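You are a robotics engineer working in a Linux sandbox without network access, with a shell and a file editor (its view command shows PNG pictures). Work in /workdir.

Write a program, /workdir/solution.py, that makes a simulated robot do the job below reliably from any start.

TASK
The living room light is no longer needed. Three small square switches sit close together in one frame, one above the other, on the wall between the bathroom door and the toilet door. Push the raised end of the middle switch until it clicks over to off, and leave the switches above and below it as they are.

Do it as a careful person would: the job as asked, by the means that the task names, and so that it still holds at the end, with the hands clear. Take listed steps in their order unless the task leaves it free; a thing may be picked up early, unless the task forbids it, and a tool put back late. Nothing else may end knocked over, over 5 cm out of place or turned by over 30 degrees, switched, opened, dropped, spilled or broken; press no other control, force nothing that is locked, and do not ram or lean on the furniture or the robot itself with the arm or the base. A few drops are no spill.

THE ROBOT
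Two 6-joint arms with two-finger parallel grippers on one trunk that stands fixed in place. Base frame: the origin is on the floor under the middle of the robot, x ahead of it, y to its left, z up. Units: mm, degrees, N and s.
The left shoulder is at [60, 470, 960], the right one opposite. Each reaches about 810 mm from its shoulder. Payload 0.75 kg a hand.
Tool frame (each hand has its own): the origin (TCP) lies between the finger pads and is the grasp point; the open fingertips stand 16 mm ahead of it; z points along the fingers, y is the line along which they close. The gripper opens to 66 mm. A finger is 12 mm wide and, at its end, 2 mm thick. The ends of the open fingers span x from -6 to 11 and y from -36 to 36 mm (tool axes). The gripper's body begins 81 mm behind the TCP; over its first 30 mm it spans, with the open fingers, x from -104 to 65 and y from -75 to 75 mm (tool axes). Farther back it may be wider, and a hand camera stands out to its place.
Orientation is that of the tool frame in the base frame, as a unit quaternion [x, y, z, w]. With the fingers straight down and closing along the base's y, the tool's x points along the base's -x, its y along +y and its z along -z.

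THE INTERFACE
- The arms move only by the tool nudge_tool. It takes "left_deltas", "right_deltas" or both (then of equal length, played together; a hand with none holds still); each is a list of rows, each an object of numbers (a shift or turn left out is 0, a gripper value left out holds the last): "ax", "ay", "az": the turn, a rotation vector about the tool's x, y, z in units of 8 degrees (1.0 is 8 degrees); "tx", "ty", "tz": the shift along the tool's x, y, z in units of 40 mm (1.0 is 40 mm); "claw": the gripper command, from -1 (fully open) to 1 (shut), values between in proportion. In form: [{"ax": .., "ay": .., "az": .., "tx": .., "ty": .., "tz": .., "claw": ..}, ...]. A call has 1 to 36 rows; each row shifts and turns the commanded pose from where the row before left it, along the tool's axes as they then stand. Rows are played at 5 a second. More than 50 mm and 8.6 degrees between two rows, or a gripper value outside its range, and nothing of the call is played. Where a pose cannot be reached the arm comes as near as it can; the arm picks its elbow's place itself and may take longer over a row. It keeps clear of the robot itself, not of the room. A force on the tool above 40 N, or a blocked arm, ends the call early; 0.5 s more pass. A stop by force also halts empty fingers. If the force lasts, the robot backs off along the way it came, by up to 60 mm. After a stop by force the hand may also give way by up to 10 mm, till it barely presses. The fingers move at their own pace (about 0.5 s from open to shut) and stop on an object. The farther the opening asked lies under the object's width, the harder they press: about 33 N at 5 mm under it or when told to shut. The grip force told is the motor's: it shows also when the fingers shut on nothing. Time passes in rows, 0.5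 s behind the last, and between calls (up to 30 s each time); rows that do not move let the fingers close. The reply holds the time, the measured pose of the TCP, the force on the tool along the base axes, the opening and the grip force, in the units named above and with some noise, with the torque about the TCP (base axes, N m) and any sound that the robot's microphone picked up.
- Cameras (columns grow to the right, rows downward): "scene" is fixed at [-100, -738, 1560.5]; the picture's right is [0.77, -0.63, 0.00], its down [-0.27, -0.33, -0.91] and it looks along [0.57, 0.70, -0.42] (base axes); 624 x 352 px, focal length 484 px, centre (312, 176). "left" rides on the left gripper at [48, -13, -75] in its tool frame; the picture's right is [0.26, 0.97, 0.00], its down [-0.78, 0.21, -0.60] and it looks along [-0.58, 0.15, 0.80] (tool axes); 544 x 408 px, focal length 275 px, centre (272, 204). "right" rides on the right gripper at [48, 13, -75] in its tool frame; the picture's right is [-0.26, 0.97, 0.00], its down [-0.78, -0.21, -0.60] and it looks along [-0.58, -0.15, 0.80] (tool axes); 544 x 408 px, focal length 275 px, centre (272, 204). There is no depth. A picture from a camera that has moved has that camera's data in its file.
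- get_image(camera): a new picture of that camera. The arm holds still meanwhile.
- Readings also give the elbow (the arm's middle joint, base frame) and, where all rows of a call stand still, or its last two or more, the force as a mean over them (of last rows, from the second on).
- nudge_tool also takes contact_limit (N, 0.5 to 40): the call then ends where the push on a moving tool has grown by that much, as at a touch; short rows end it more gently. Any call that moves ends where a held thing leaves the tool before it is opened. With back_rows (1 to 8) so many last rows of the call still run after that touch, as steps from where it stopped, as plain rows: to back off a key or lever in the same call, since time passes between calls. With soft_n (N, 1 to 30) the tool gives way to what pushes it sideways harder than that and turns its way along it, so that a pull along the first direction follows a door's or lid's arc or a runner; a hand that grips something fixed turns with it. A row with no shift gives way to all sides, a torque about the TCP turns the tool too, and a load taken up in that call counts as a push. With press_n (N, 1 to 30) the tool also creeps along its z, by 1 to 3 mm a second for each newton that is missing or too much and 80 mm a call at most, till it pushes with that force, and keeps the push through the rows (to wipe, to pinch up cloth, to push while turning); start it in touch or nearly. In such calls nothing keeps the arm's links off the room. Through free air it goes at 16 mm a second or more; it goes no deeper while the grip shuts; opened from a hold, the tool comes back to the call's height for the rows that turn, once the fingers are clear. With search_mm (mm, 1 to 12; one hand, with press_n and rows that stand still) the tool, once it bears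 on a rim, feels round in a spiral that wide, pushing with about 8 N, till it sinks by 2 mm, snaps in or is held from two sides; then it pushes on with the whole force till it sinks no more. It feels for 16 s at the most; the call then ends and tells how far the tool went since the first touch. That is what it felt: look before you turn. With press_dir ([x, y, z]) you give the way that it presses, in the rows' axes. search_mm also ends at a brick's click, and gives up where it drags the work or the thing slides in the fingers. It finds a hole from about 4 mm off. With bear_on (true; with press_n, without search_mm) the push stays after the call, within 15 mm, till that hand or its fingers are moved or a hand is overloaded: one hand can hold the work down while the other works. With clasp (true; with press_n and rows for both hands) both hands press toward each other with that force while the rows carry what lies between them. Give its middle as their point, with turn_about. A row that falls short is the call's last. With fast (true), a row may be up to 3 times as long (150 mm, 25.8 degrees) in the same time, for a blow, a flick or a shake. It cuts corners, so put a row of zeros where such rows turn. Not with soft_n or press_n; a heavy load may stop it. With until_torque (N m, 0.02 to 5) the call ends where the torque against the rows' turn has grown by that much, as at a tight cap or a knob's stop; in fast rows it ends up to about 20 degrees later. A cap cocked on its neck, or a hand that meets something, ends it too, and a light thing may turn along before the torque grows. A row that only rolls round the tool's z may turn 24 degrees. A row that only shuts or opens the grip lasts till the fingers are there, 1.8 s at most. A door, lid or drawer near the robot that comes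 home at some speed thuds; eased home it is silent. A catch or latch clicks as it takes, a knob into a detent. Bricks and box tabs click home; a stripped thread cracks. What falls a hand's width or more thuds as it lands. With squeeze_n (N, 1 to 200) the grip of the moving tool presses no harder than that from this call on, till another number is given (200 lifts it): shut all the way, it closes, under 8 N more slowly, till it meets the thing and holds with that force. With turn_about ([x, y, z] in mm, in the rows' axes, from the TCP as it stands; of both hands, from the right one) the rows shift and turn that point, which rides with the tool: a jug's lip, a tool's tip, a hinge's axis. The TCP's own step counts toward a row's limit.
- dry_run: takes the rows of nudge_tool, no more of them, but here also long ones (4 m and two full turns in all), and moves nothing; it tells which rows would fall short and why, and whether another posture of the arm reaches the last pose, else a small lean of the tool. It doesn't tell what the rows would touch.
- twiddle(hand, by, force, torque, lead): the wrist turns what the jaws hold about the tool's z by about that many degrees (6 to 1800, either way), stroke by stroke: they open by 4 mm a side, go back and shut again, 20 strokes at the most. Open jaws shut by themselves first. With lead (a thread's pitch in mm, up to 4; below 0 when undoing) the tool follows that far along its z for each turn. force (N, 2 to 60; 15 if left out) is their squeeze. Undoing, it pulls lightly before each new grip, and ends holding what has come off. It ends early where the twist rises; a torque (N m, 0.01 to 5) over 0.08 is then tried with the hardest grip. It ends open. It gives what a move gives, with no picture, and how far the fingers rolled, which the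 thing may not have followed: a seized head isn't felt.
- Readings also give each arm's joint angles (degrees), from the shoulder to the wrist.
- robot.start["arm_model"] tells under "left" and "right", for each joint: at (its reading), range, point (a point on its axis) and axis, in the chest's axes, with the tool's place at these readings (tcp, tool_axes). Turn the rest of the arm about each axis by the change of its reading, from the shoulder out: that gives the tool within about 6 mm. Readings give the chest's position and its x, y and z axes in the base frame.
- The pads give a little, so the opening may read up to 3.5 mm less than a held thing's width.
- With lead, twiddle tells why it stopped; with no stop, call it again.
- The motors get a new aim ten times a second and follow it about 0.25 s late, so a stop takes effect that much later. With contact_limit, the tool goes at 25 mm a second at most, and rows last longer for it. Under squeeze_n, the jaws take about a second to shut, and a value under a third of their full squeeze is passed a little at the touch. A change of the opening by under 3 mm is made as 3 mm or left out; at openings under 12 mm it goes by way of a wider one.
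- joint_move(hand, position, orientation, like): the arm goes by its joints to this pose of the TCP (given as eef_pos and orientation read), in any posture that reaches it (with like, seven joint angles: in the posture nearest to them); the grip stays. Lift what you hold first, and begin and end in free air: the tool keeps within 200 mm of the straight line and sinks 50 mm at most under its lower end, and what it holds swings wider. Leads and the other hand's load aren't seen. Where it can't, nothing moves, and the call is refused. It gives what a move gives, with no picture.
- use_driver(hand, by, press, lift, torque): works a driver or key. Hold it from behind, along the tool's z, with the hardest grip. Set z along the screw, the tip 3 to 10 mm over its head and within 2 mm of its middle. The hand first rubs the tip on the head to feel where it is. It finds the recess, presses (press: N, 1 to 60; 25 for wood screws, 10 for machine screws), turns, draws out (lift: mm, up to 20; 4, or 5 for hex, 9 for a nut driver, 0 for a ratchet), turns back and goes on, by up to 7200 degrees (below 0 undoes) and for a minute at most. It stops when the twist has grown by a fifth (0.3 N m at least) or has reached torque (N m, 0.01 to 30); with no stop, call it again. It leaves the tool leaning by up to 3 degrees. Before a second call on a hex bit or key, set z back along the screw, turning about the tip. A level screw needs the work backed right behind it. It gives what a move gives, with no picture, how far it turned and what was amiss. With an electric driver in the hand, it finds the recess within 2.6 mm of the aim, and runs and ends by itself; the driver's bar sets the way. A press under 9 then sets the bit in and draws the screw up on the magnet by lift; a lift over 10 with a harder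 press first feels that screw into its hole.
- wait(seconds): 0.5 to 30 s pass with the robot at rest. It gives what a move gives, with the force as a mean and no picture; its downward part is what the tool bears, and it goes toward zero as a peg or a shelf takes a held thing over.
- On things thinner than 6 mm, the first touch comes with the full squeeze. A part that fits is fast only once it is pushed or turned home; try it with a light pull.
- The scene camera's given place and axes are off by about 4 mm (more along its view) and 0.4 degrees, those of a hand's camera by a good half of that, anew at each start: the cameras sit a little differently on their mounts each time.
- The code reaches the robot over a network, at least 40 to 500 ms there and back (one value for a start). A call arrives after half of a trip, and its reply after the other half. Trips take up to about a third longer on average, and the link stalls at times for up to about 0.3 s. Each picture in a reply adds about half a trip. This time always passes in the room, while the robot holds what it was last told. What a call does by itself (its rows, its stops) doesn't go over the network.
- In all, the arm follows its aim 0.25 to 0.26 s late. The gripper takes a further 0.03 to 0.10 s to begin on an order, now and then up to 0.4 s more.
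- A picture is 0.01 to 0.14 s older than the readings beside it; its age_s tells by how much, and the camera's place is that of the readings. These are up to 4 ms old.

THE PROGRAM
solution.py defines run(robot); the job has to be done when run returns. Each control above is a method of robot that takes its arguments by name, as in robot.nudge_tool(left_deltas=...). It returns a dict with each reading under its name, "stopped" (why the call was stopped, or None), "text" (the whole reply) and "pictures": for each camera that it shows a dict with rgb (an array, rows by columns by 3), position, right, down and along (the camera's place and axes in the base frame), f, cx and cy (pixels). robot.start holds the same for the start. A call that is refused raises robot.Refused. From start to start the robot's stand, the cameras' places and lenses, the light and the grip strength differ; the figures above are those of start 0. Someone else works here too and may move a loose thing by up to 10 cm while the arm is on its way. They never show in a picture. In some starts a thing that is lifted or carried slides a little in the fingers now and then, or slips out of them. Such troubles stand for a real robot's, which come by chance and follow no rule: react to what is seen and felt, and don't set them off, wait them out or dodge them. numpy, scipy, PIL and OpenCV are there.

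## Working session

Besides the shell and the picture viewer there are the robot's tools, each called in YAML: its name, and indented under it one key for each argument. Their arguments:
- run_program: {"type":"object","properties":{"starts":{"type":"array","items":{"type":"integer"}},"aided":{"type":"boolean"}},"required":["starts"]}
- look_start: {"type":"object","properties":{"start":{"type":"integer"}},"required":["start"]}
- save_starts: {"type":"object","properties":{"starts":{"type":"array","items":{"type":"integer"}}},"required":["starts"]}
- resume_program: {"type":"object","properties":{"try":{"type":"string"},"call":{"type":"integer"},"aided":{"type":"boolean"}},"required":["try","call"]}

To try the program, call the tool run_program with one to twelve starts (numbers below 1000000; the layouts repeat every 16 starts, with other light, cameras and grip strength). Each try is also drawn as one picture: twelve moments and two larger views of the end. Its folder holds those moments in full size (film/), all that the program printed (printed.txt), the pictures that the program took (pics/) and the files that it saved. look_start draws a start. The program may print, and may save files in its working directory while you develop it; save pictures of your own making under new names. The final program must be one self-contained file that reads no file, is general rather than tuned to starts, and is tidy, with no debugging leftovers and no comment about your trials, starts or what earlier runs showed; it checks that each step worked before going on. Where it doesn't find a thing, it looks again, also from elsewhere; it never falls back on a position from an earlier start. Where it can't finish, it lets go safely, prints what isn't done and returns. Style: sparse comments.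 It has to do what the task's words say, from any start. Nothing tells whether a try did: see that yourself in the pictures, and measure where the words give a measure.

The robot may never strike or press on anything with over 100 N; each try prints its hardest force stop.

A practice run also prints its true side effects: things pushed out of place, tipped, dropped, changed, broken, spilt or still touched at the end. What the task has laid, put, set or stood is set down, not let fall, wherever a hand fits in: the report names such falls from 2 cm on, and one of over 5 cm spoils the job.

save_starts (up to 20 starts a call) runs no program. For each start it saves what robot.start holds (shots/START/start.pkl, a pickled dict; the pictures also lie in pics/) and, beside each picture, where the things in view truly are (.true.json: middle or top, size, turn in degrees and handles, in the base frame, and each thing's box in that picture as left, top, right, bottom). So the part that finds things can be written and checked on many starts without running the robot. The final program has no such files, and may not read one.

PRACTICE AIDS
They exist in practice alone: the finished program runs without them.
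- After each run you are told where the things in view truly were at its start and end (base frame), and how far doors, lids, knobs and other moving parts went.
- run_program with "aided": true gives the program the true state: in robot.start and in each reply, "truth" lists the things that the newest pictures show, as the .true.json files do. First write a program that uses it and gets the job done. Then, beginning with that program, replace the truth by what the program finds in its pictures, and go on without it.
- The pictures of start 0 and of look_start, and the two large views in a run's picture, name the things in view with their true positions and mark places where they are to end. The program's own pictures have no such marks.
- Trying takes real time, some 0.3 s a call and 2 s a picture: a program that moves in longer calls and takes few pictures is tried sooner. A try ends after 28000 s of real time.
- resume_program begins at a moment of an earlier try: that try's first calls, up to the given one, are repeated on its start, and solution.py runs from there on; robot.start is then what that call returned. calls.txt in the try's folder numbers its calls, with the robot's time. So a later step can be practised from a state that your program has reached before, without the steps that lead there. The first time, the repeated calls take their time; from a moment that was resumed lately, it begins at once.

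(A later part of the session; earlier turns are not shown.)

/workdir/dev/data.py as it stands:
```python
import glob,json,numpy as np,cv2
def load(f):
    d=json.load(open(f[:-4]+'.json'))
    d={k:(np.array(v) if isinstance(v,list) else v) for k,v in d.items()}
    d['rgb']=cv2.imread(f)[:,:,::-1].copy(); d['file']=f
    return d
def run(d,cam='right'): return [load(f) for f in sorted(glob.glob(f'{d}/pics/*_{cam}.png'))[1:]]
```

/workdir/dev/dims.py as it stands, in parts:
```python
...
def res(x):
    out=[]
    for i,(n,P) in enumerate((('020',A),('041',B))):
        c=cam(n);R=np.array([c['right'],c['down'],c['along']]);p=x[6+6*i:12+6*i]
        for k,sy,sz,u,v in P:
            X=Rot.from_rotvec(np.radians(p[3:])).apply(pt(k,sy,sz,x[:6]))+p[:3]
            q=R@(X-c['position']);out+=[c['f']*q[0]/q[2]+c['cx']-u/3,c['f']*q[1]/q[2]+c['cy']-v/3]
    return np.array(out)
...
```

View /tmp/z.png

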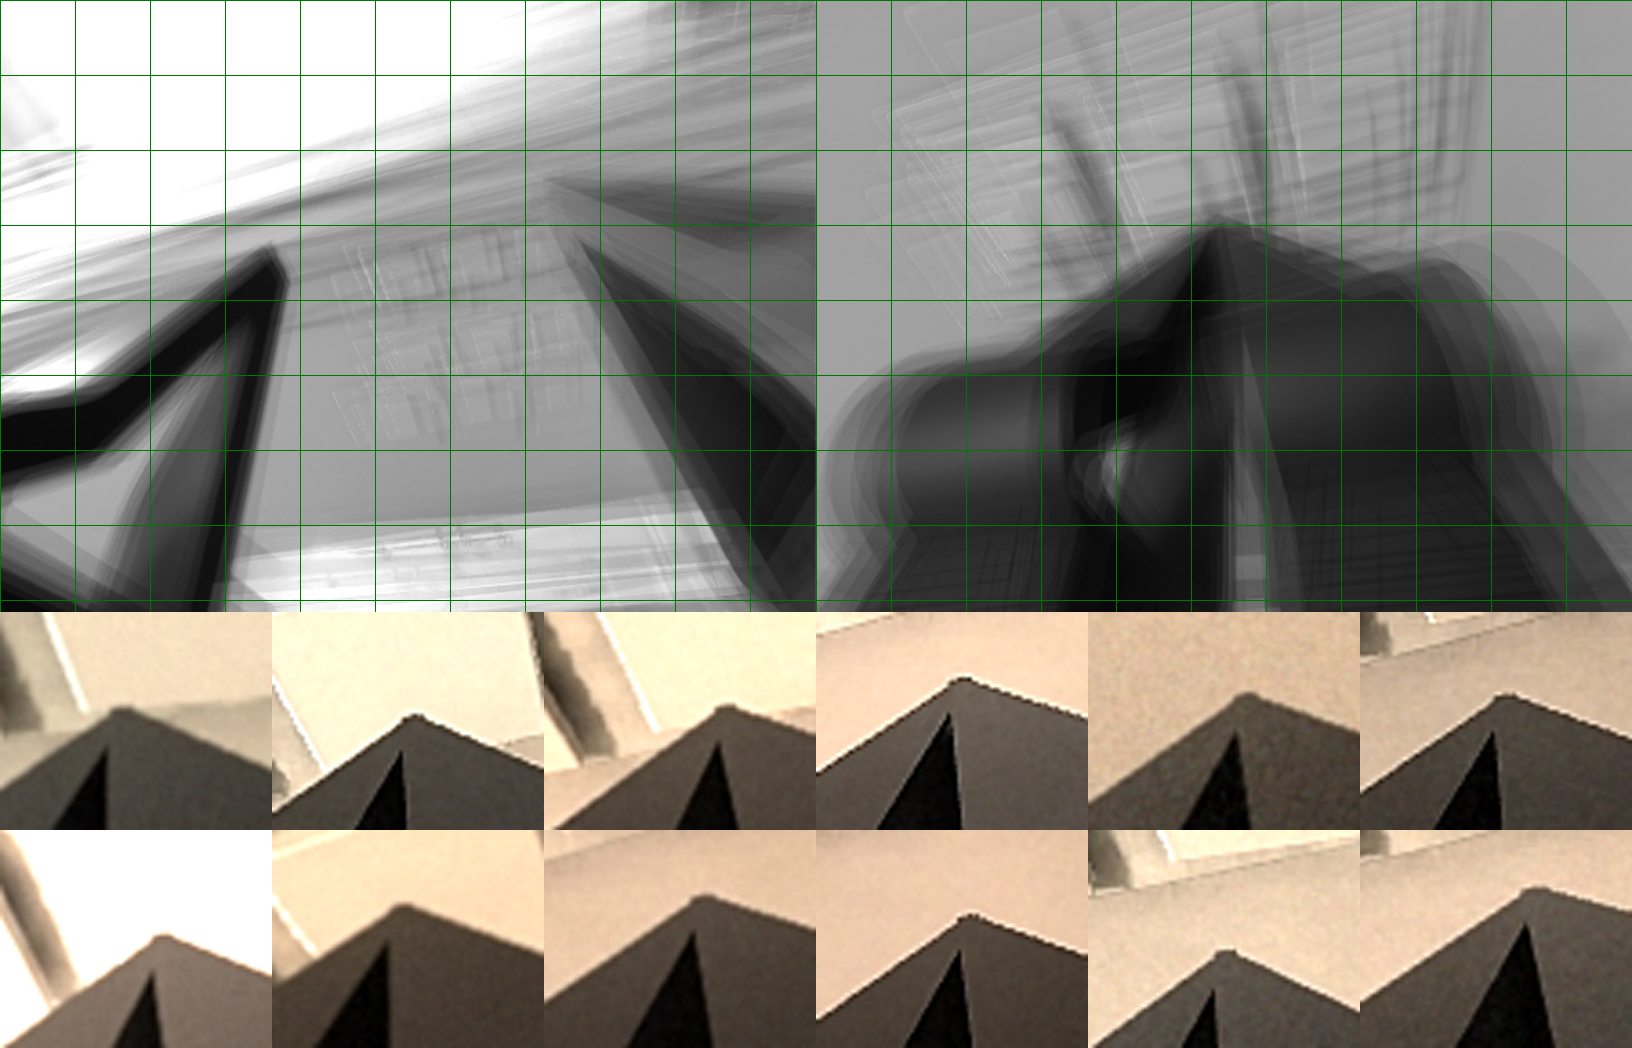

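```bash
cd /workdir; cat > dev/vision.py <<'E'
from collections import namedtuple

import cv2
import numpy as np
from scipy.ndimage import map_coordinates
from scipy.optimize import least_squares
from scipy.spatial.transform import Rotation as Rot

# A standard three-gang switch (mm, degrees). Its axes: into the wall, left, up.
PITCH = 71.0
HALF = 26.3
FACE = 3.5
TILT = 4.5

# What the fingers hide in the right hand's picture.
OPEN_FINGERS = [[(0, 258), (55, 250), (180, 155), (200, 185), (175, 408), (0, 408)],
                [(345, 108), (544, 112), (544, 408), (470, 408), (350, 160)]]
SHUT_FINGERS = [[(0, 270), (55, 232), (130, 220), (262, 131), (280, 131), (380, 166),
                 (440, 148), (490, 185), (544, 340), (544, 408), (0, 408)]]

# tilts: bottom, middle, top; above zero where the lower end stands out.
Panel = namedtuple("Panel", "centre axes tilts support")


class View:
    """A hand camera's picture, prepared for finding faint edges."""

    def __init__(self, picture, hidden):
        self.position = np.array(picture["position"], float)
        self.axes = np.array([picture[k] for k in ("right", "down", "along")], float)
        f = picture["f"]
        lens = np.array([[f, 0, picture["cx"] - 0.5], [0, f, picture["cy"] - 0.5], [0, 0, 1]])
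        self.matrix = lens @ self.axes
        grey = np.asarray(picture["rgb"], np.float32).mean(axis=2)
        self.light = cv2.GaussianBlur(np.log(grey + 8), (0, 0), 0.8)
        self.free = np.zeros(grey.shape, np.float32)
        self.free[2:-2, 2:-2] = 1
        cv2.fillPoly(self.free, [np.array(p) for p in hidden], 0)

    def project(self, points):
        q = (points - self.position) @ self.matrix.T
        return q[..., :2] / np.maximum(q[..., 2:], 1e-3)

    def sample(self, image, pixels):
        return map_coordinates(image, [pixels[..., 1], pixels[..., 0]], order=1)

    def edges_along(self, direction):
        """How clearly each pixel lies on an edge that runs this way in the room, 0 to 1."""
        gx, gy = (cv2.Sobel(self.light, cv2.CV_32F, i, 1 - i) / 8 for i in (1, 0))
        v, u = np.indices(gx.shape)
        far = self.matrix @ direction
        tx, ty = far[0] - u * far[2], far[1] - v * far[2]
        size = np.hypot(tx, ty) + 1e-6
        along = cv2.GaussianBlur(((gx * tx + gy * ty) / size) ** 2, (0, 0), 1.2)
        across = cv2.GaussianBlur(((gx * ty - gy * tx) / size) ** 2, (0, 0), 1.2)
        clear = np.clip((across - 3 * along) / (across + along + 0.008 ** 2), 0, 1)
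        return np.where(self.free > 0, clear, 0.2).astype(np.float32)


def shifted(image, down, right):
    return np.roll(image, (-down, -right), axis=(0, 1))


def candidates(view, near, axes, deep, wide, count=6):
    """Places round `near` where three plain squares stand one above the other."""
    cell = 2.0
    half, pitch, n = round(HALF / cell), round(PITCH / cell), round((wide + 2 * PITCH) / cell)
    edges = [view.edges_along(axes[:, 2]), view.edges_along(axes[:, 1])]
    distance = (near - view.position) @ axes[:, 0]
    low, high = max(distance - deep, 70.0), max(distance + deep, 80.0)
    found = []
    for depth in np.geomspace(low, high, 2 + int(np.log(high / low) / 0.04)):
        corner = near + axes @ [depth - distance, -n * cell, -n * cell]
        warp = view.matrix @ np.c_[axes[:, 1] * cell, axes[:, 2] * cell, corner - view.position]
        upright, level = (cv2.warpPerspective(e, warp, (2 * n, 2 * n), borderValue=0.2,
                                              flags=cv2.INTER_LINEAR | cv2.WARP_INVERSE_MAP) for e in edges)
        inside = cv2.blur(upright + level, (2 * half - 9, 2 * half - 9))
        upright = cv2.blur(cv2.dilate(upright, np.ones((1, 3))), (1, 2 * half - 3))
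        level = cv2.blur(cv2.dilate(level, np.ones((3, 1))), (2 * half - 3, 1))
        sides = shifted(upright, 0, half) + shifted(upright, 0, -half)
        ends = shifted(level, half, 0) + shifted(level, -half, 0)
        square = np.sqrt(np.maximum(sides * ends, 0)) / 2 - inside
        loose = cv2.dilate(square, np.ones((3, 3)))
        leans = range(-6, 7, 2)
        scores = np.array([square + shifted(loose, pitch, k) + shifted(loose, -pitch, -k) for k in leans])
        k, row, col = np.unravel_index(scores.argmax(), scores.shape)
        turn = Rot.from_rotvec([-np.arctan2(leans[k], pitch), 0, 0]).as_matrix()
        found.append((scores.max() / 3, corner + axes @ [FACE, col * cell, row * cell], axes @ turn))
    found.sort(key=lambda c: -c[0])
    return [c[1:] for c in found[:count] if c[0] > 0.2]


def face_points(centre, axes, tilts, rocker, left, up):
    """Points on the rockers' faces; rocker is 0, 1 or 2 from the bottom."""
    angle = np.radians(np.asarray(tilts, float))[rocker]
    local = np.broadcast_arrays(up * np.sin(angle) - FACE * np.cos(angle), left,
                                up * np.cos(angle) + FACE * np.sin(angle) + (rocker - 1) * PITCH)
    return centre + np.stack(local, axis=-1) @ axes.T


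def outline():
    """Marks round the three faces: rocker, edge, outward direction and place along the edge."""
    rocker, edge, along = (a.ravel() for a in np.meshgrid(range(3), range(4), np.linspace(-22, 22, 12), indexing="ij"))
    out = np.array([(1, 0), (-1, 0), (0, 1), (0, -1)])[edge]
    return rocker, 4 * rocker + edge, out, along


def find_outline(view, panel, reach):
    """Goes outward from each face and takes the first edge met, as the shadows lie beyond it."""
    rocker, _, out, along = outline()

    def pixels(outward, sideways):
        r, o, a = rocker[:, None, None], out[:, None, None], along[:, None, None] + sideways
        return view.project(face_points(*panel[:3], r, o[..., 0] * outward + abs(o[..., 1]) * a,
                                        o[..., 1] * outward + abs(o[..., 0]) * a))

    steps = HALF + np.linspace(-reach, reach, 61)
    grid = pixels(steps[None, :, None], np.linspace(-2, 2, 7))
    tangent = grid[:, 30, -1] - grid[:, 30, 0]
    normal = tangent[:, ::-1] * [1, -1] / (np.linalg.norm(tangent, axis=1, keepdims=True) + 1e-9)
    step = np.abs(np.sum((grid[:, 31, 3] - grid[:, 30, 3]) * normal, axis=1)) + 1e-9
    slope = np.abs(np.gradient(view.sample(view.light, grid).mean(axis=2), axis=1)) / step[:, None]
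    free = view.sample(view.free, grid).min(axis=(1, 2)) > 0.99
    floor = np.maximum(0.008, 0.2 * slope.max(axis=1, keepdims=True))
    peak = (slope[:, 1:-1] >= slope[:, :-2]) & (slope[:, 1:-1] > slope[:, 2:]) & (slope[:, 1:-1] > floor)
    first = peak.argmax(axis=1) + 1
    return grid[np.arange(len(first)), first, 3], normal, free & peak.any(axis=1), free


def fit_panel(view, centre, axes, tilts=(0, 0, 0)):
    """Fits the three faces to the picture: their common pose and the tilt of each."""
    rocker, edge, out, along = outline()
    left, up = (out * HALF + np.abs(out[:, ::-1]) * along[:, None]).T
    expected = np.array(tilts, float)

    def unpack(x):
        return centre + x[:3], axes @ Rot.from_rotvec(np.radians(x[3:6])).as_matrix(), expected + x[6:9]

    def misses(x):
        at = view.project(face_points(*unpack(x), rocker, left, up))
        return np.sum((at - marks) * normal, axis=1) + x[9:][edge]

    def cost(x):
        m = misses(x)[seen] / blur
        return np.r_[np.sign(m) * np.sqrt(np.log1p(m * m)), x[3:6] / 4, x[6:9] / 5, x[9:] / 0.5]

    x = np.zeros(21)
    for reach, blur in ((8, 2.5), (6, 1.5), (4, 1.0), (3, 0.6), (3, 0.5)):
        marks, normal, seen, free = find_outline(view, unpack(x), reach)
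        x = least_squares(cost, x, max_nfev=25).x
    good = seen & (np.abs(misses(x)) < 1.0)
    return Panel(*unpack(x), good.reshape(3, 4, -1).mean(axis=2))


def find_panel(view, near, axes, deep, wide):
    panels = [fit_panel(view, *c) for c in candidates(view, near, axes, deep, wide)]
    return max(panels, key=lambda p: p.support.mean(), default=None)
E
cat > dev/test1.py <<'E'
import sys,glob,time,pickle;sys.path.insert(0,'dev')
from data import *
from vision import *
np.set_printoptions(precision=1,suppress=True,linewidth=200)
def draw(pic,view,p,sc=2):
    im=cv2.resize(np.clip(pic['rgb'][:,:,::-1]*1.4,0,255).astype('uint8'),None,fx=sc,fy=sc,interpolation=cv2.INTER_CUBIC)
    if p is None: return im
    for k in range(3):
        q=view.project(face_points(*p[:3],np.full(4,k),np.array([1,1,-1,-1])*HALF,np.array([1,-1,-1,1])*HALF))
        cv2.polylines(im,[np.round(((q+.5)*sc-.5)*16).astype(np.int32)],True,(0,255,0),1,cv2.LINE_AA,4)
    m,n,seen,free=find_outline(view,p,3)
    for q in m[seen]: cv2.circle(im,tuple(np.round((q+.5)*sc-.5).astype(int)),1,(0,0,255),-1)
    return im
if __name__=='__main__':
  idx=[int(a) for a in sys.argv[1].split(',')]
  for i in idx:
    ims=[]
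    for d in sorted(glob.glob('runs/003_*')):
        pic=run(d)[i]; c=np.array(pickle.load(open(d+'/log.pkl','rb'))[0][1]['truth'][0]['centre'])
        c[2]=1142
        v=View(pic,OPEN_FINGERS if i==0 else SHUT_FINGERS); t=time.time()
        p=find_panel(v,np.array([600,0,1150.]),np.eye(3),220,350) if i<3 else find_panel(v,c,np.eye(3),35,40)
        if p is None: print(d,i,None)
        else: print(d[5:],i,p.centre-c,np.degrees(Rot.from_matrix(p.axes).as_rotvec()),p.tilts,(p.support.mean(1)*100).round(),'%.1fs'%(time.time()-t))
        ims.append(draw(pic,v,p,1 if i<3 else 1)[:300 if i<3 else 240])
    cv2.imwrite(f'/tmp/t{i}.png',np.vstack([np.hstack(ims[k:k+3]) for k in range(0,12,3)]))
E
python dev/test1.py 0,1,3,4,5,6,7
```

```text
003_start0 0 [-9.2 27.  25.1] [ 5.3 -1.1 -0.8] [-9.   0.5  4.3] [77. 94. 85.] 2.3s
003_start1 0 [-13.1  33.2  30.6] [ 1.3 -3.3  1.9] [-6.3  4.7  6.7] [94. 94. 88.] 2.3s
003_start10 0 [-19.   26.5  -5. ] [-0.5 -0.3  1.1] [-5.8  4.1  4.8] [56. 96. 96.] 2.1s
003_start13 0 [ 9.9 -1.7 -0.2] [-0.2 -0.5 -1.7] [-3.9  3.6  6.7] [46. 94. 96.] 2.1s
003_start2 0 [ 45.2 -33.1  43.7] [-0.4  4.1 -5.6] [ 2.9  3.  -2.1] [100.  98.  75.] 2.0s
003_start3 0 [ -3.7   0.2 -12.7] [-1.6  1.4 -1.9] [-0.8  3.4  5.2] [ 31.  94. 100.] 1.8s
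003_start4 0 [-28.1  33.4  10. ] [3.9 0.4 0.2] [-4.5  2.6  1.1] [73. 90. 83.] 2.4s
003_start5 0 [-16.4  33.   10.6] [-4.2 -4.4  0.5] [-5.   3.6  5. ] [81. 98. 90.] 1.9s
003_start6 0 [ 5.2 -7.9  1.2] [-0.8 -0.5 -4. ] [-2.5  4.6  2.8] [42. 90. 98.] 2.0s
003_start7 0 [20.1 -3.8 46. ] [-4.1  1.1 -2.8] [ 5.   4.4 -9.1] [100.  90.  29.] 2.2s
003_start8 0 [-2.3  9.8 -8.6] [ 0.5  1.4 -2.8] [-6.1  3.2  3.6] [50. 96. 90.] 2.4s
003_start9 0 [ 4.2 -0.8 58. ] [-0.6  3.1 -0.7] [ 1.6  2.7 -3.6] [98. 98. 50.] 2.5s
003_start0 1 [-4.4 26.1 16.3] [ 5.8 -2.5  1.6] [-7.6  4.6  6. ] [79. 44. 52.] 2.2s
003_start1 1 [ 156.7 -192.4  248.9] [1.8 0.1 3. ] [ 0.1 -0.4  0.1] [29. 40. 40.] 2.6s
003_start10 1 [ 221.3 -191.2  250.2] [-0.1 -5.  -3.9] [ 1.  -0.3 -0.5] [29. 38. 44.] 1.6s
003_start13 1 [ 169.    83.  -191.8] [ 4.5 -5.2 -2.3] [ -1.3 -11.1  -6.4] [10. 17. 44.] 1.2s
003_start2 1 [ 28.3 -38.8 -27. ] [-0.   2.3 -4.5] [-5.4  5.4  4.3] [92. 83. 48.] 2.6s
003_start3 1 [ -1.3   0.7 -10.1] [-1.5  0.8 -0.6] [-4.2  4.2  4. ] [98. 88. 67.] 2.1s
003_start4 1 [ 287.8 -209.7  414.6] [5.  0.  3.3] [0.1 0.1 0. ] [25. 50. 46.] 2.2s
003_start5 1 [  41.9 -179.8  160.9] [-4.3 -1.8  1.6] [-0.4  7.2 11.9] [31. 33. 31.] 2.5s
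003_start6 1 [ 4.6 -9.   2.4] [-0.7 -1.3 -1.7] [-4.5  4.7  4.5] [98. 96. 90.] 2.0s
003_start7 1 [  18.6  -22.1 -159.3] [-3.8 -4.2  1. ] [-0.   5.1  0.9] [ 0. 21. 58.] 2.1s
003_start8 1 [  89.8   62.3 -180. ] [2.8 0.1 5.1] [  0.4 -10.8  -7.2] [38. 27. 40.] 2.7s
003_start9 1 [ -0.6  -3.5 -11.9] [-0.7  1.5 -0.2] [-4.4  3.7  4.9] [98. 92. 71.] 2.1s
003_start0 3 [-12.   13.8  -3.7] [3.2 3.2 1.5] [-4.4  4.4  4.9] [79. 69. 85.] 1.8s
003_start1 3 [-14.4  28.5  11. ] [ 0.4 -2.1  2.8] [-4.2  4.3  4.3] [90. 50. 71.] 1.5s
003_start10 3 [-16.3  18.   -8.3] [-1.5  0.2  2.3] [-4.7  4.4  4.7] [96. 65. 73.] 1.8s
003_start13 3 [ 5.8 -2.   2.3] [-0.  -0.7 -1.2] [-4.5  4.5  4.7] [ 90. 100.  96.] 1.0s
003_start2 3 [ 25.4 -29.5  -2.4] [ 1.8  1.4 -4.8] [-4.5  4.7  4.9] [35. 58. 83.] 1.3s
003_start3 3 [-1.2 -3.  -3.7] [-1.1 -0.1 -0.6] [-4.6  4.5  4.8] [ 96. 100.  98.] 1.0s
003_start4 3 [-25.   18.3  -8.5] [2.  3.2 3.4] [-4.4  4.5  4.8] [88. 48. 58.] 1.6s
003_start5 3 [-16.8  26.    6.3] [-5.1 -6.   2.8] [-3.5  4.3  4.3] [94. 48. 54.] 1.3s
003_start6 3 [ 4.7 -4.2  5.5] [-0.2 -2.  -1.4] [-5.4  4.7  4.9] [ 85.  98. 100.] 1.0s
003_start7 3 [ 10.7 -10.8   2.3] [-2.6 -2.1 -2.4] [-4.3  4.5  4.7] [ 69. 100. 100.] 1.2s
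003_start8 3 [-2.6  4.7 -7.2] [ 0.5  2.1 -0.2] [-4.4  4.7  4.8] [ 90. 100.  96.] 1.7s
003_start9 3 [-1.1 -7.8 -6.8] [-0.3  0.3 -0.8] [-4.6  4.6  4.5] [ 88. 100.  98.] 2.0s
003_start0 4 [-8.2 14.1  7.3] [ 5.  -1.3  2.3] [-3.2  2.9  5.9] [69. 52. 94.] 1.8s
003_start1 4 [-8.  23.6 19.9] [ 1.1 -3.2  2.7] [-4.3  5.   5.1] [58. 50. 75.] 1.4s
003_start10 4 [-9.  19.1 -0.7] [-0.5 -1.2  2.6] [-3.6  2.7  6. ] [79. 50. 73.] 0.9s
003_start13 4 [ 4.9 -3.7  1.3] [-0.3 -0.7 -0.6] [-4.   3.4  5.5] [90. 79. 96.] 1.6s
003_start2 4 [ 19.2 -28.9 -17.3] [ 0.6  3.  -4.1] [-3.9  4.2  6.1] [ 46.  65. 100.] 1.3s
003_start3 4 [-1.7 -0.7 -4.2] [-1.1 -0.   0.1] [-4.   2.1  5.7] [98. 71. 96.] 1.6s
003_start4 4 [-15.4  20.4   0.8] [ 3.9 -0.   4. ] [-3.7  3.5  5.8] [60. 46. 73.] 1.3s
003_start5 4 [-14.8  22.5  18.8] [-5.4 -4.5  2.1] [-3.5  5.5  4. ] [67. 48. 58.] 0.9s
003_start6 4 [ 1.2 -6.8  0.9] [-0.7 -1.5 -1.6] [-3.8  2.1  5.8] [ 85.  79. 100.] 0.9s
003_start7 4 [  7.3 -10.6  -5.2] [-4.   1.  -1.9] [-3.9  3.7  5.6] [ 67.  90. 100.] 1.2s
003_start8 4 [ 1.3  7.1 -6.7] [1.  0.8 0.6] [-4.1  2.9  5.5] [ 96.  65. 100.] 1.7s
003_start9 4 [-1.9 -5.1 -6.8] [-0.1  0.2 -0.3] [-3.4  1.8  5.8] [85. 71. 96.] 1.8s
003_start0 5 [-8.4 13.   7.1] [ 5.1 -1.8  1.8] [-3.1  3.7  5.1] [54. 46. 77.] 1.9s
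003_start1 5 [-7.2 22.4 18.4] [ 1.2 -4.   2.3] [-3.6  4.7  4.1] [50. 40. 58.] 2.1s
003_start10 5 [-9.7 17.4 -0.7] [-0.6 -0.8  2.6] [-3.6  5.2  4. ] [56. 42. 54.] 2.2s
003_start13 5 [ 3.5 -3.5  1.2] [-0.4 -0.3 -0.8] [-4.3  5.3  4.3] [85. 65. 92.] 1.8s
003_start2 5 [ 19.6 -27.2 -15.8] [ 0.7  3.2 -3.8] [-4.1  3.6  5.7] [ 54.  69. 100.] 1.7s
003_start3 5 [-2.2 -0.4 -3.2] [-1.3  0.9  0.1] [-4.7  5.1  4.8] [92. 62. 85.] 2.1s
003_start4 5 [-15.7  18.5   0.9] [ 4.  -0.7  4. ] [-2.8  4.   4.7] [48. 38. 56.] 2.1s
003_start5 5 [-14.3  21.7  16.8] [-5.8 -3.8  2.2] [-3.6  5.   4.8] [54. 40. 50.] 1.9s
003_start6 5 [-0.  -6.2  0.3] [-0.8 -1.  -1.3] [-4.1  5.6  4.4] [88. 62. 98.] 2.0s
003_start7 5 [ 7.4 -9.5 -4. ] [-3.9  0.8 -1.7] [-3.9  5.2  4.4] [67. 75. 90.] 2.1s
003_start8 5 [ 0.7  6.4 -5.2] [1.1 0.7 0.8] [-3.8  4.6  4.7] [85. 52. 81.] 2.3s
003_start9 5 [-2.7 -4.6 -6.2] [-0.1  0.5  0.2] [-3.8  4.8  4.4] [92. 56. 94.] 2.8s
003_start0 6 [-8.8 12.3  7.2] [ 4.9 -1.3  2.4] [-3.6  5.   4.3] [44. 40. 54.] 2.3s
003_start1 6 [-7.4 21.5 16.4] [ 0.8 -3.4  2.4] [-4.3  4.5  4.8] [38. 35. 50.] 2.0s
003_start10 6 [-9.6 16.3 -0.5] [-0.7 -0.5  2.5] [-3.8  4.7  4.7] [46. 35. 48.] 2.3s
003_start13 6 [ 3.5 -3.4  1.2] [-0.4 -0.3 -0.8] [-4.   5.   4.3] [71. 62. 94.] 1.9s
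003_start2 6 [ 19.2 -25.6 -14.5] [ 0.9  2.8 -3.9] [-3.4  4.3  5. ] [56. 69. 96.] 1.6s
003_start3 6 [-2.3 -0.6 -3. ] [-1.2  0.7 -0.1] [-4.1  5.2  4.6] [75. 56. 71.] 1.3s
003_start4 6 [-15.9  17.3   1.2] [ 4.  -0.5  4. ] [-3.7  4.5  4.4] [40. 25. 48.] 1.0s
003_start5 6 [-14.1  20.7  14.2] [-5.6 -4.6  1.9] [-3.8  4.2  4.6] [42. 29. 38.] 1.1s
003_start6 6 [-0.  -5.9 -0.1] [-0.8 -0.9 -1.4] [-3.8  5.2  4.3] [75. 62. 85.] 1.0s
003_start7 6 [ 6.9 -9.5 -3.8] [-4.   1.4 -1.6] [-4.2  4.8  4.7] [69. 67. 85.] 1.4s
003_start8 6 [ 0.8  5.9 -4.6] [1.1 0.9 0.6] [-4.1  5.   4.2] [62. 50. 71.] 0.9s
003_start9 6 [-2.7 -4.7 -5.4] [-0.2  0.6  0.2] [-4.1  5.3  4.1] [77. 60. 85.] 0.8s
003_start0 7 [-12.   11.9  -3.4] [3.3 3.  1.1] [-4.4  4.4  4.2] [88. 69. 85.] 1.3s
003_start1 7 [-13.8  28.8  10.3] [ 0.1 -1.8  2.9] [-4.2  4.4  4.8] [79. 48. 79.] 1.0s
003_start10 7 [-16.9  17.3  -8. ] [-1.1 -0.2  2.4] [-4.5  4.5  4.5] [94. 60. 75.] 0.9s
003_start13 7 [ 5.2 -2.4  1.9] [ 0.  -0.8 -1.3] [-4.2  4.5  4.5] [90. 98. 98.] 0.9s
003_start2 7 [ 25.6 -29.8  -2. ] [ 1.9  1.2 -4.8] [-4.6  4.5  4.8] [44. 65. 96.] 0.9s
003_start3 7 [-1.8 -2.5 -4. ] [-1.3 -0.2 -0.7] [-4.4  4.5  4.8] [98. 96. 90.] 1.0s
003_start4 7 [-24.8  16.4  -8.5] [2.4 3.  3.1] [-4.4  4.5  4.5] [83. 52. 73.] 1.4s
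003_start5 7 [-17.8  28.3   6.9] [-5.3 -5.9  3.3] [-4.3  4.6  4.2] [75. 44. 60.] 1.0s
003_start6 7 [ 3.1 -4.4  5.4] [ 0.  -2.3 -1.3] [-4.5  4.6  4.4] [96. 98. 98.] 0.8s
003_start7 7 [  9.3 -10.6   2.5] [-3.  -1.7 -2. ] [-4.6  4.6  4.6] [69. 90. 88.] 0.9s
003_start8 7 [-2.9  3.6 -7.1] [ 1.   1.5 -0.6] [-4.5  4.6  4.7] [92. 92. 92.] 0.8s
003_start9 7 [-1.1 -7.3 -6.7] [-0.   0.1 -0.6] [-4.3  4.5  4.5] [ 85. 100.  92.] 0.9s
```

View /tmp/t0.png

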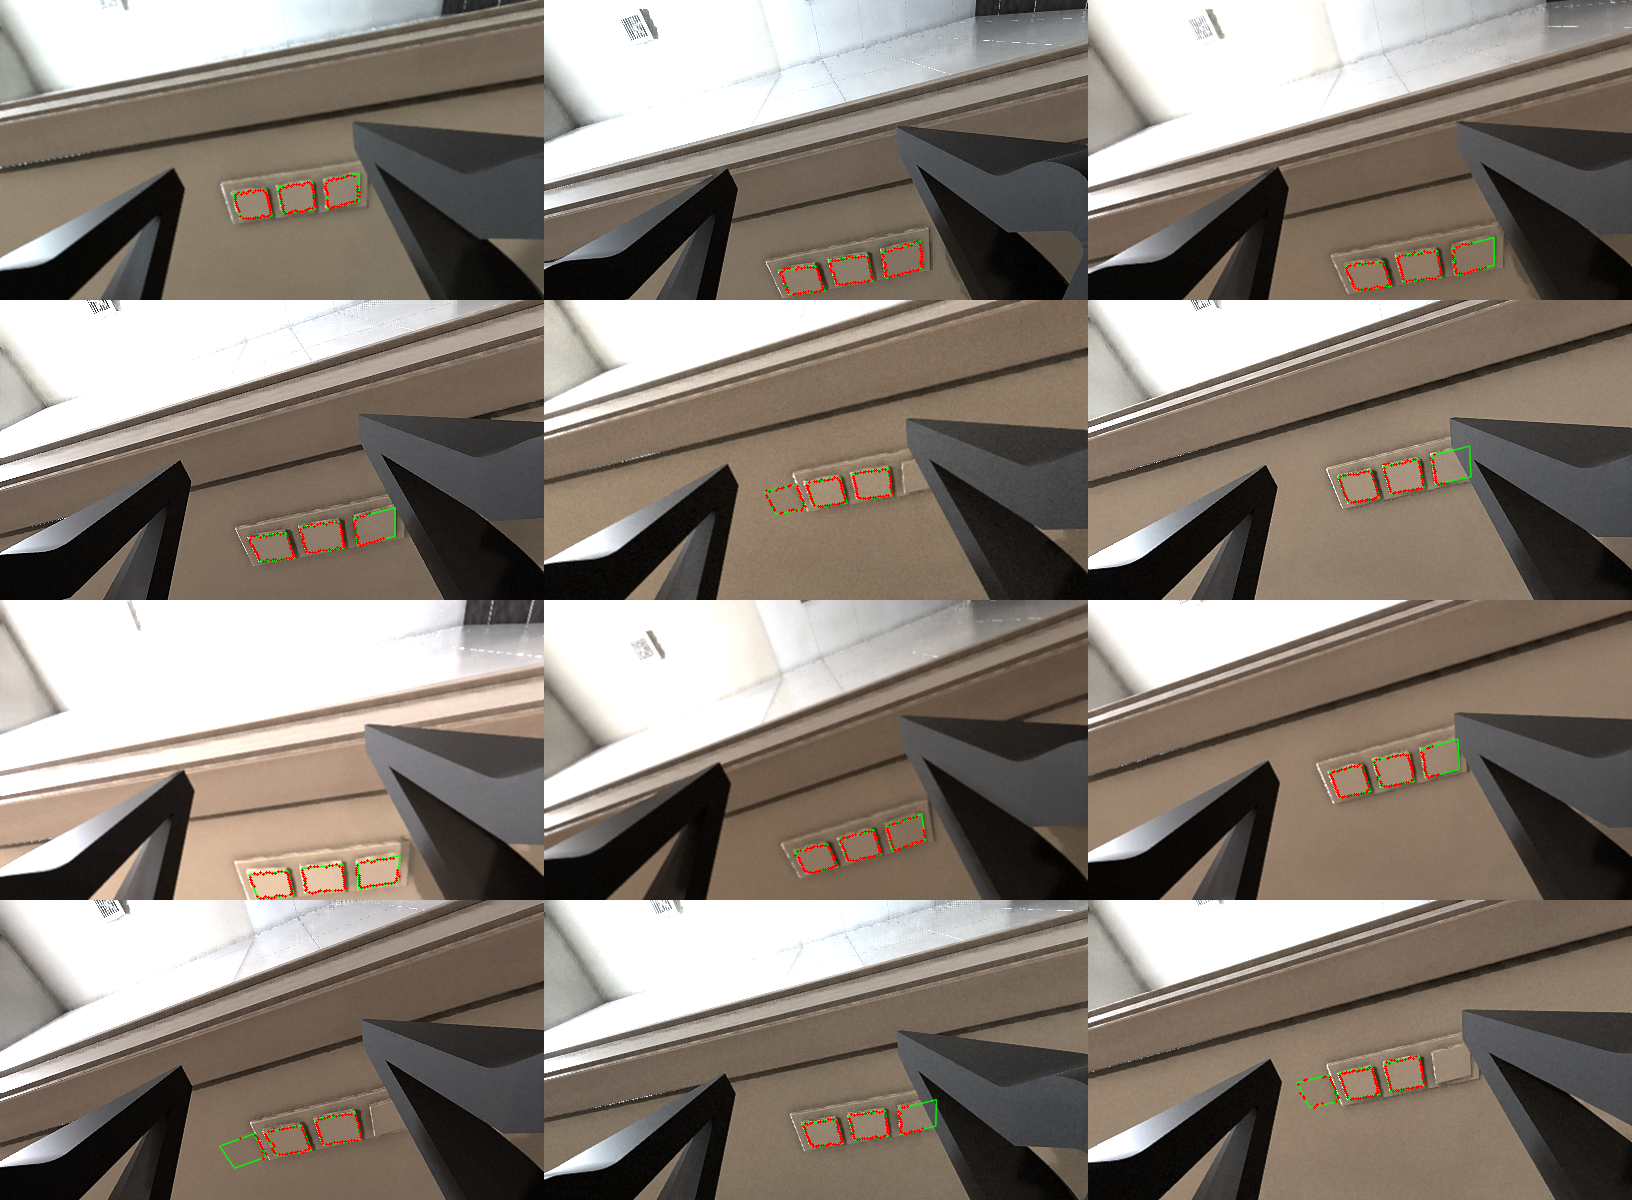

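View /tmp/t6.png

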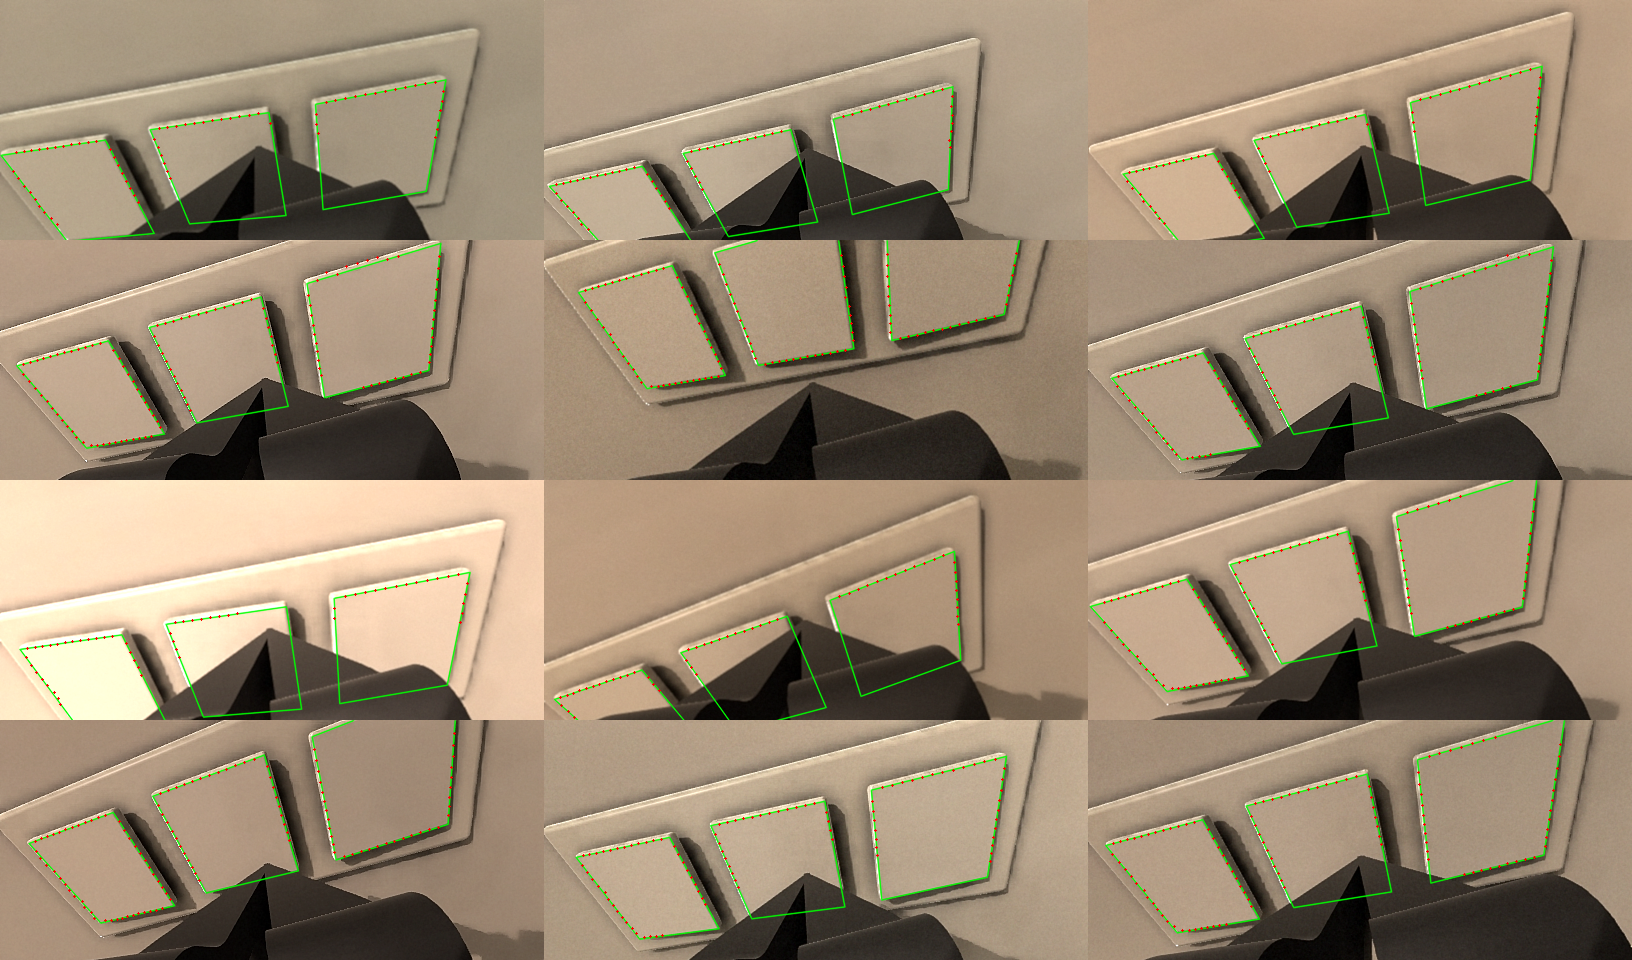

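```bash
cd /workdir; python - <<'E'
s=open('dev/vision.py').read()
a=s.index("def find_outline"); b=s.index("def fit_panel")
s=s[:a]+'''def profiles(view, panel, middle, reach):
    """Brightness slopes along short lines that lead outward on the faces, `middle` mm from their centres."""
    rocker, _, out, along = outline()
    outward = middle + np.linspace(-reach, reach, 61)[:, None]
    sideways = along[:, None, None] * middle / HALF + np.linspace(-2, 2, 7)
    dy, dz = out.T[:, :, None, None]
    grid = view.project(face_points(*panel[:3], rocker[:, None, None],
                                    dy * outward + abs(dz) * sideways, dz * outward + abs(dy) * sideways))
    tangent = grid[:, 30, -1] - grid[:, 30, 0]
    normal = tangent[:, ::-1] * [1, -1] / (np.linalg.norm(tangent, axis=1, keepdims=True) + 1e-9)
    step = np.abs(np.sum((grid[:, 31, 3] - grid[:, 30, 3]) * normal, axis=1)) + 1e-9
    slope = np.abs(np.gradient(view.sample(view.light, grid).mean(axis=2), axis=1)) / step[:, None]
    return grid[:, :, 3], normal, slope, view.sample(view.free, grid).min(axis=(1, 2)) > 0.99


def find_outline(view, panel, reach):
    """Takes the first edge met going outward from each face, as the shadows lie beyond it."""
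    _, _, plain, free = profiles(view, panel, HALF / 2, 3)
    grain = np.median(plain[free]) if free.any() else 1.0
    pixels, normal, slope, free = profiles(view, panel, HALF, reach)
    floor = np.maximum(max(0.007, 6 * grain), 0.2 * slope.max(axis=1, keepdims=True))
    peak = (slope[:, 1:-1] >= slope[:, :-2]) & (slope[:, 1:-1] > slope[:, 2:]) & (slope[:, 1:-1] > floor)
    first = peak.argmax(axis=1) + 1
    return pixels[np.arange(len(first)), first], normal, free & peak.any(axis=1)


'''+s[b:]
s=s.replace("marks, normal, seen, free = find","marks, normal, seen = find")
open('dev/vision.py','w').write(s)
E
sed -i 's/m,n,seen,free=/m,n,seen=/' dev/test1.py; python dev/test1.py 0,1,3,5
```

```text
003_start0 0 [-9.  27.1 25.1] [ 5.5 -1.5 -1. ] [-8.6  0.1  3.9] [73. 92. 85.] 3.5s
003_start1 0 [-13.2  33.   30.6] [ 1.4 -3.4  1.9] [-6.4  5.   6.5] [94. 94. 90.] 3.5s
003_start10 0 [-19.   26.5  -5. ] [-0.5 -0.4  0.9] [-5.7  4.3  5.4] [56. 96. 96.] 3.1s
003_start13 0 [ 9.9 -1.7 -0.2] [-0.2 -0.5 -1.7] [-3.9  3.6  6.7] [46. 94. 96.] 2.9s
003_start2 0 [ 42.2 -35.   43.7] [-0.3  3.6 -5.5] [ 3.   3.6 -5.8] [96. 98. 25.] 3.0s
003_start3 0 [ -4.    0.1 -12.7] [-1.5  1.3 -2. ] [-0.8  3.6  5.6] [33. 94. 98.] 1.7s
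003_start4 0 [-28.   33.4  10.1] [3.9 0.6 0.2] [-4.1  2.2  1.6] [75. 85. 83.] 2.6s
003_start5 0 [-16.7  32.6  10.7] [-4.1 -4.5  1. ] [-4.8  4.3  3.9] [79. 94. 85.] 2.8s
003_start6 0 [ 5.3 -7.8  1.2] [-0.9 -0.5 -3.8] [-2.6  4.3  3. ] [42. 92. 98.] 2.4s
003_start7 0 [19.6 -4.8 46. ] [-3.9  1.4 -3.1] [  4.6   3.7 -10.4] [100.  92.  23.] 2.4s
003_start8 0 [-1.8 10.2 -8.6] [ 0.7  1.1 -2.5] [-6.2  3.5  3.3] [46. 98. 90.] 2.6s
003_start9 0 [ 5.   0.6 58. ] [-0.7  1.7 -0.4] [ 3.4  3.2 -6.2] [98. 98. 25.] 3.0s
003_start0 1 [-4.3 26.1 16.4] [ 5.8 -2.4  1.4] [-7.6  4.7  5.2] [75. 44. 54.] 3.3s
003_start1 1 [ 158.8 -192.6  248.3] [ 1.7  0.5 -2.3] [ 0.3 -0.4  0.4] [27. 40. 46.] 3.5s
003_start10 1 [ 221.3 -190.9  251.3] [-0.3 -3.6  3.5] [ 4.2  7.3 -0.9] [29. 42. 44.] 2.9s
003_start13 1 [  35.3    9.9 -149.4] [-0.6 -0.8  1.9] [ 0.1  0.6 -1.1] [ 2. 10. 38.] 2.1s
003_start2 1 [ 28.3 -38.9 -27. ] [-0.   2.2 -4.5] [-5.4  5.4  4.3] [92. 81. 48.] 2.4s
003_start3 1 [ -1.3   0.7 -10.1] [-1.5  0.8 -0.6] [-4.2  4.2  4. ] [98. 88. 67.] 2.4s
003_start4 1 [ 287.8 -209.7  414.6] [5.  0.  3.3] [0.1 0.1 0. ] [25. 50. 46.] 2.3s
003_start5 1 [  41.  -179.8  160.5] [-4.3 -1.6  1.6] [-0.3  7.3 12. ] [33. 31. 33.] 2.8s
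003_start6 1 [ 4.6 -9.   2.4] [-0.7 -1.3 -1.7] [-4.5  4.7  4.5] [98. 96. 90.] 2.4s
003_start7 1 [  18.6  -22.1 -159.3] [-3.8 -4.2  1. ] [-0.   5.1  0.9] [ 0. 21. 58.] 2.5s
003_start8 1 [   4.4   18.  -152.8] [ 2.6 -0.2  2.9] [ 0.  -8.  -5.4] [ 0. 10. 42.] 2.9s
003_start9 1 [ -0.6  -3.5 -11.9] [-0.7  1.5 -0.2] [-4.4  3.7  4.9] [98. 92. 71.] 2.3s
003_start0 3 [-12.2  13.6  -3.9] [3.2 3.2 1.6] [-4.6  4.4  4.8] [81. 69. 83.] 1.9s
003_start1 3 [-14.4  28.5  11. ] [ 0.4 -2.   2.8] [-4.3  4.3  4.3] [90. 52. 71.] 1.2s
003_start10 3 [-16.3  18.   -8.3] [-1.5  0.2  2.3] [-4.7  4.4  4.7] [96. 65. 73.] 1.4s
003_start13 3 [ 5.8 -2.   2.3] [-0.  -0.7 -1.2] [-4.5  4.5  4.7] [ 90. 100.  96.] 1.0s
003_start2 3 [ 25.4 -29.5  -2.4] [ 1.8  1.4 -4.7] [-4.5  4.7  4.9] [35. 58. 83.] 1.3s
003_start3 3 [-1.2 -3.  -3.7] [-1.1 -0.1 -0.6] [-4.6  4.5  4.8] [ 96. 100.  98.] 1.1s
003_start4 3 [-25.1  18.2  -8.5] [2.  3.3 3.4] [-4.4  4.6  4.8] [90. 48. 58.] 1.4s
003_start5 3 [-16.8  26.    6.2] [-5.1 -6.   2.8] [-3.5  4.3  4.3] [90. 48. 54.] 1.3s
003_start6 3 [ 4.7 -4.2  5.5] [-0.2 -2.  -1.4] [-5.4  4.7  4.9] [ 85.  98. 100.] 1.0s
003_start7 3 [ 10.7 -10.8   2.3] [-2.6 -2.1 -2.4] [-4.3  4.5  4.7] [ 69. 100. 100.] 1.2s
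003_start8 3 [-2.6  4.7 -7.2] [ 0.6  2.  -0.2] [-4.4  4.7  4.7] [ 90. 100.  96.] 1.3s
003_start9 3 [-1.1 -7.8 -6.8] [-0.3  0.3 -0.8] [-4.6  4.6  4.5] [ 88. 100.  98.] 1.4s
003_start0 5 [-8.4 13.   7.1] [ 5.1 -1.8  1.8] [-3.1  3.7  5.1] [54. 46. 77.] 2.1s
003_start1 5 [-7.2 22.4 18.4] [ 1.2 -4.   2.3] [-3.6  4.7  4.1] [50. 40. 58.] 1.8s
003_start10 5 [-9.7 17.4 -0.7] [-0.6 -0.8  2.6] [-3.6  5.2  4. ] [56. 42. 54.] 1.7s
003_start13 5 [ 3.5 -3.5  1.2] [-0.4 -0.3 -0.8] [-4.3  5.3  4.3] [85. 65. 92.] 1.7s
003_start2 5 [ 19.6 -27.2 -15.8] [ 0.7  3.2 -3.9] [-4.1  3.6  5.6] [ 54.  69. 100.] 2.2s
003_start3 5 [-2.2 -0.4 -3.2] [-1.3  0.9  0.1] [-4.7  5.1  4.8] [92. 62. 85.] 2.6s
003_start4 5 [-15.7  18.5   0.9] [ 4.  -0.6  4. ] [-3.   4.   4.7] [48. 38. 56.] 2.6s
003_start5 5 [-14.3  21.7  16.8] [-5.8 -3.8  2.2] [-3.6  5.   4.8] [54. 40. 50.] 2.3s
003_start6 5 [-0.  -6.2  0.3] [-0.8 -1.  -1.3] [-4.1  5.6  4.4] [88. 62. 98.] 2.3s
003_start7 5 [ 7.4 -9.5 -4. ] [-3.9  0.8 -1.7] [-3.9  5.2  4.4] [67. 75. 90.] 2.4s
003_start8 5 [ 0.7  6.4 -5.2] [1.1 0.7 0.8] [-3.8  4.6  4.7] [85. 52. 81.] 1.6s
003_start9 5 [-2.7 -4.6 -6.2] [-0.1  0.5  0.2] [-3.8  4.8  4.4] [92. 56. 94.] 2.3s
```

```bash
cd /workdir; cat dev/vision.py > solution.py; cat >> solution.py <<'E'


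TIP = 16.0

class Arm:
    def __init__(self, robot):
        self.robot = robot
        self.note(robot.start)
        self.aim, self.aim_axes = self.position, self.axes

    def note(self, reply):
        self.reply = reply
        self.position = np.array(reply["right_eef_pos"], float)
        self.axes = Rot.from_quat(reply["right_orientation"]).as_matrix()
        self.force = np.array(reply["right_force"], float)

    def move(self, position, axes, step=30.0, claw=None, **limits):
        turn = Rot.from_matrix(self.aim_axes.T @ axes).as_rotvec()
        shift = position - self.aim
        n = int(np.clip(np.ceil(max(np.linalg.norm(shift) / step, np.degrees(np.linalg.norm(turn)) / 6.5)), 1, 36))
        rows = []
        for i in range(n):
            frame = self.aim_axes @ Rot.from_rotvec(turn * i / n).as_matrix()
            values = np.r_[frame.T @ shift / 40, np.degrees(turn) / 8] / n
            rows.append(dict(zip(("tx", "ty", "tz", "ax", "ay", "az"), map(float, values))))
        if claw is not None:
            rows[0]["claw"] = claw
        self.note(self.robot.nudge_tool(right_deltas=rows, **limits))
        self.aim, self.aim_axes = position, axes
        print('  move', position, self.position - position, self.force, self.reply['stopped'], {k:v for k,v in self.reply.items() if not k.startswith(('left','right','chest','text','truth','pict','stopped'))})

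    def look(self, hidden):
        return View(self.robot.get_image(camera="right")["pictures"]["right"], hidden)

def facing(wall, yaw):
    return wall @ Rot.from_euler("z", yaw, degrees=True).as_matrix() @ np.array([[0, 0, 1], [-1, 0, 0], [0, -1, 0]])

def show(p):
    print('panel', p.centre, np.degrees(Rot.from_matrix(p.axes).as_rotvec()), p.tilts, p.support.mean(1)*100)

def run(robot):
    np.set_printoptions(precision=1, suppress=True, linewidth=200)
    arm = Arm(robot)
    arm.move(np.array([320., -270, 1125]), facing(np.eye(3), 0))
    p = find_panel(arm.look(OPEN_FINGERS), np.array([600, 0, 1150.]), np.eye(3), 220, 350); show(p)
    for d in (220, 125):
        R = facing(p.axes, 25)
        arm.move(p.centre - d * R[:, 2], R, claw=1.0)
        p = find_panel(arm.look(SHUT_FINGERS), p.centre, p.axes, 35, 90); show(p)
    R = facing(p.axes, 0)
    bias = np.zeros(3)
    for gap in (70, 40, 15):
        target = face_points(*p[:3], 1, 0., -17.)
        arm.move(target - (gap + TIP) * R[:, 2] + bias, R)
        bias = arm.aim - arm.position
        p = find_panel(arm.look(SHUT_FINGERS), p.centre, p.axes, 20, 20); show(p)
        print('miss', p.axes.T @ (face_points(*p[:3], 1, 0., -17.) - arm.position - TIP * arm.axes[:, 2]))
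    target = face_points(*p[:3], 1, 0., -17.)
    f0 = arm.force
    for gap in (6, 3, 0, -2, -4, -6, -8, -10, -12, -14, -16):
        arm.move(target - (gap + TIP) * R[:, 2] + bias, R, step=3)
        print(gap, 'left', p.axes.T @ (target - arm.position - TIP * arm.axes[:, 2]), 'F', arm.force - f0, arm.reply['truth'][0]['now'] if 'truth' in arm.reply else '')
        if 'click' in arm.reply['text']: print(arm.reply['text'])
        if gap in (0, -6): arm.look(SHUT_FINGERS)
        if arm.force[0] - f0[0] < -15: break
    arm.look(SHUT_FINGERS)
    arm.move(arm.aim - 50 * R[:, 2], R, step=10)
    R = facing(p.axes, 25)
    arm.move(p.centre - 125 * R[:, 2], R)
    p = find_panel(arm.look(SHUT_FINGERS), p.centre, p.axes, 35, 40); show(p)
E
```

```text
(no output)
```

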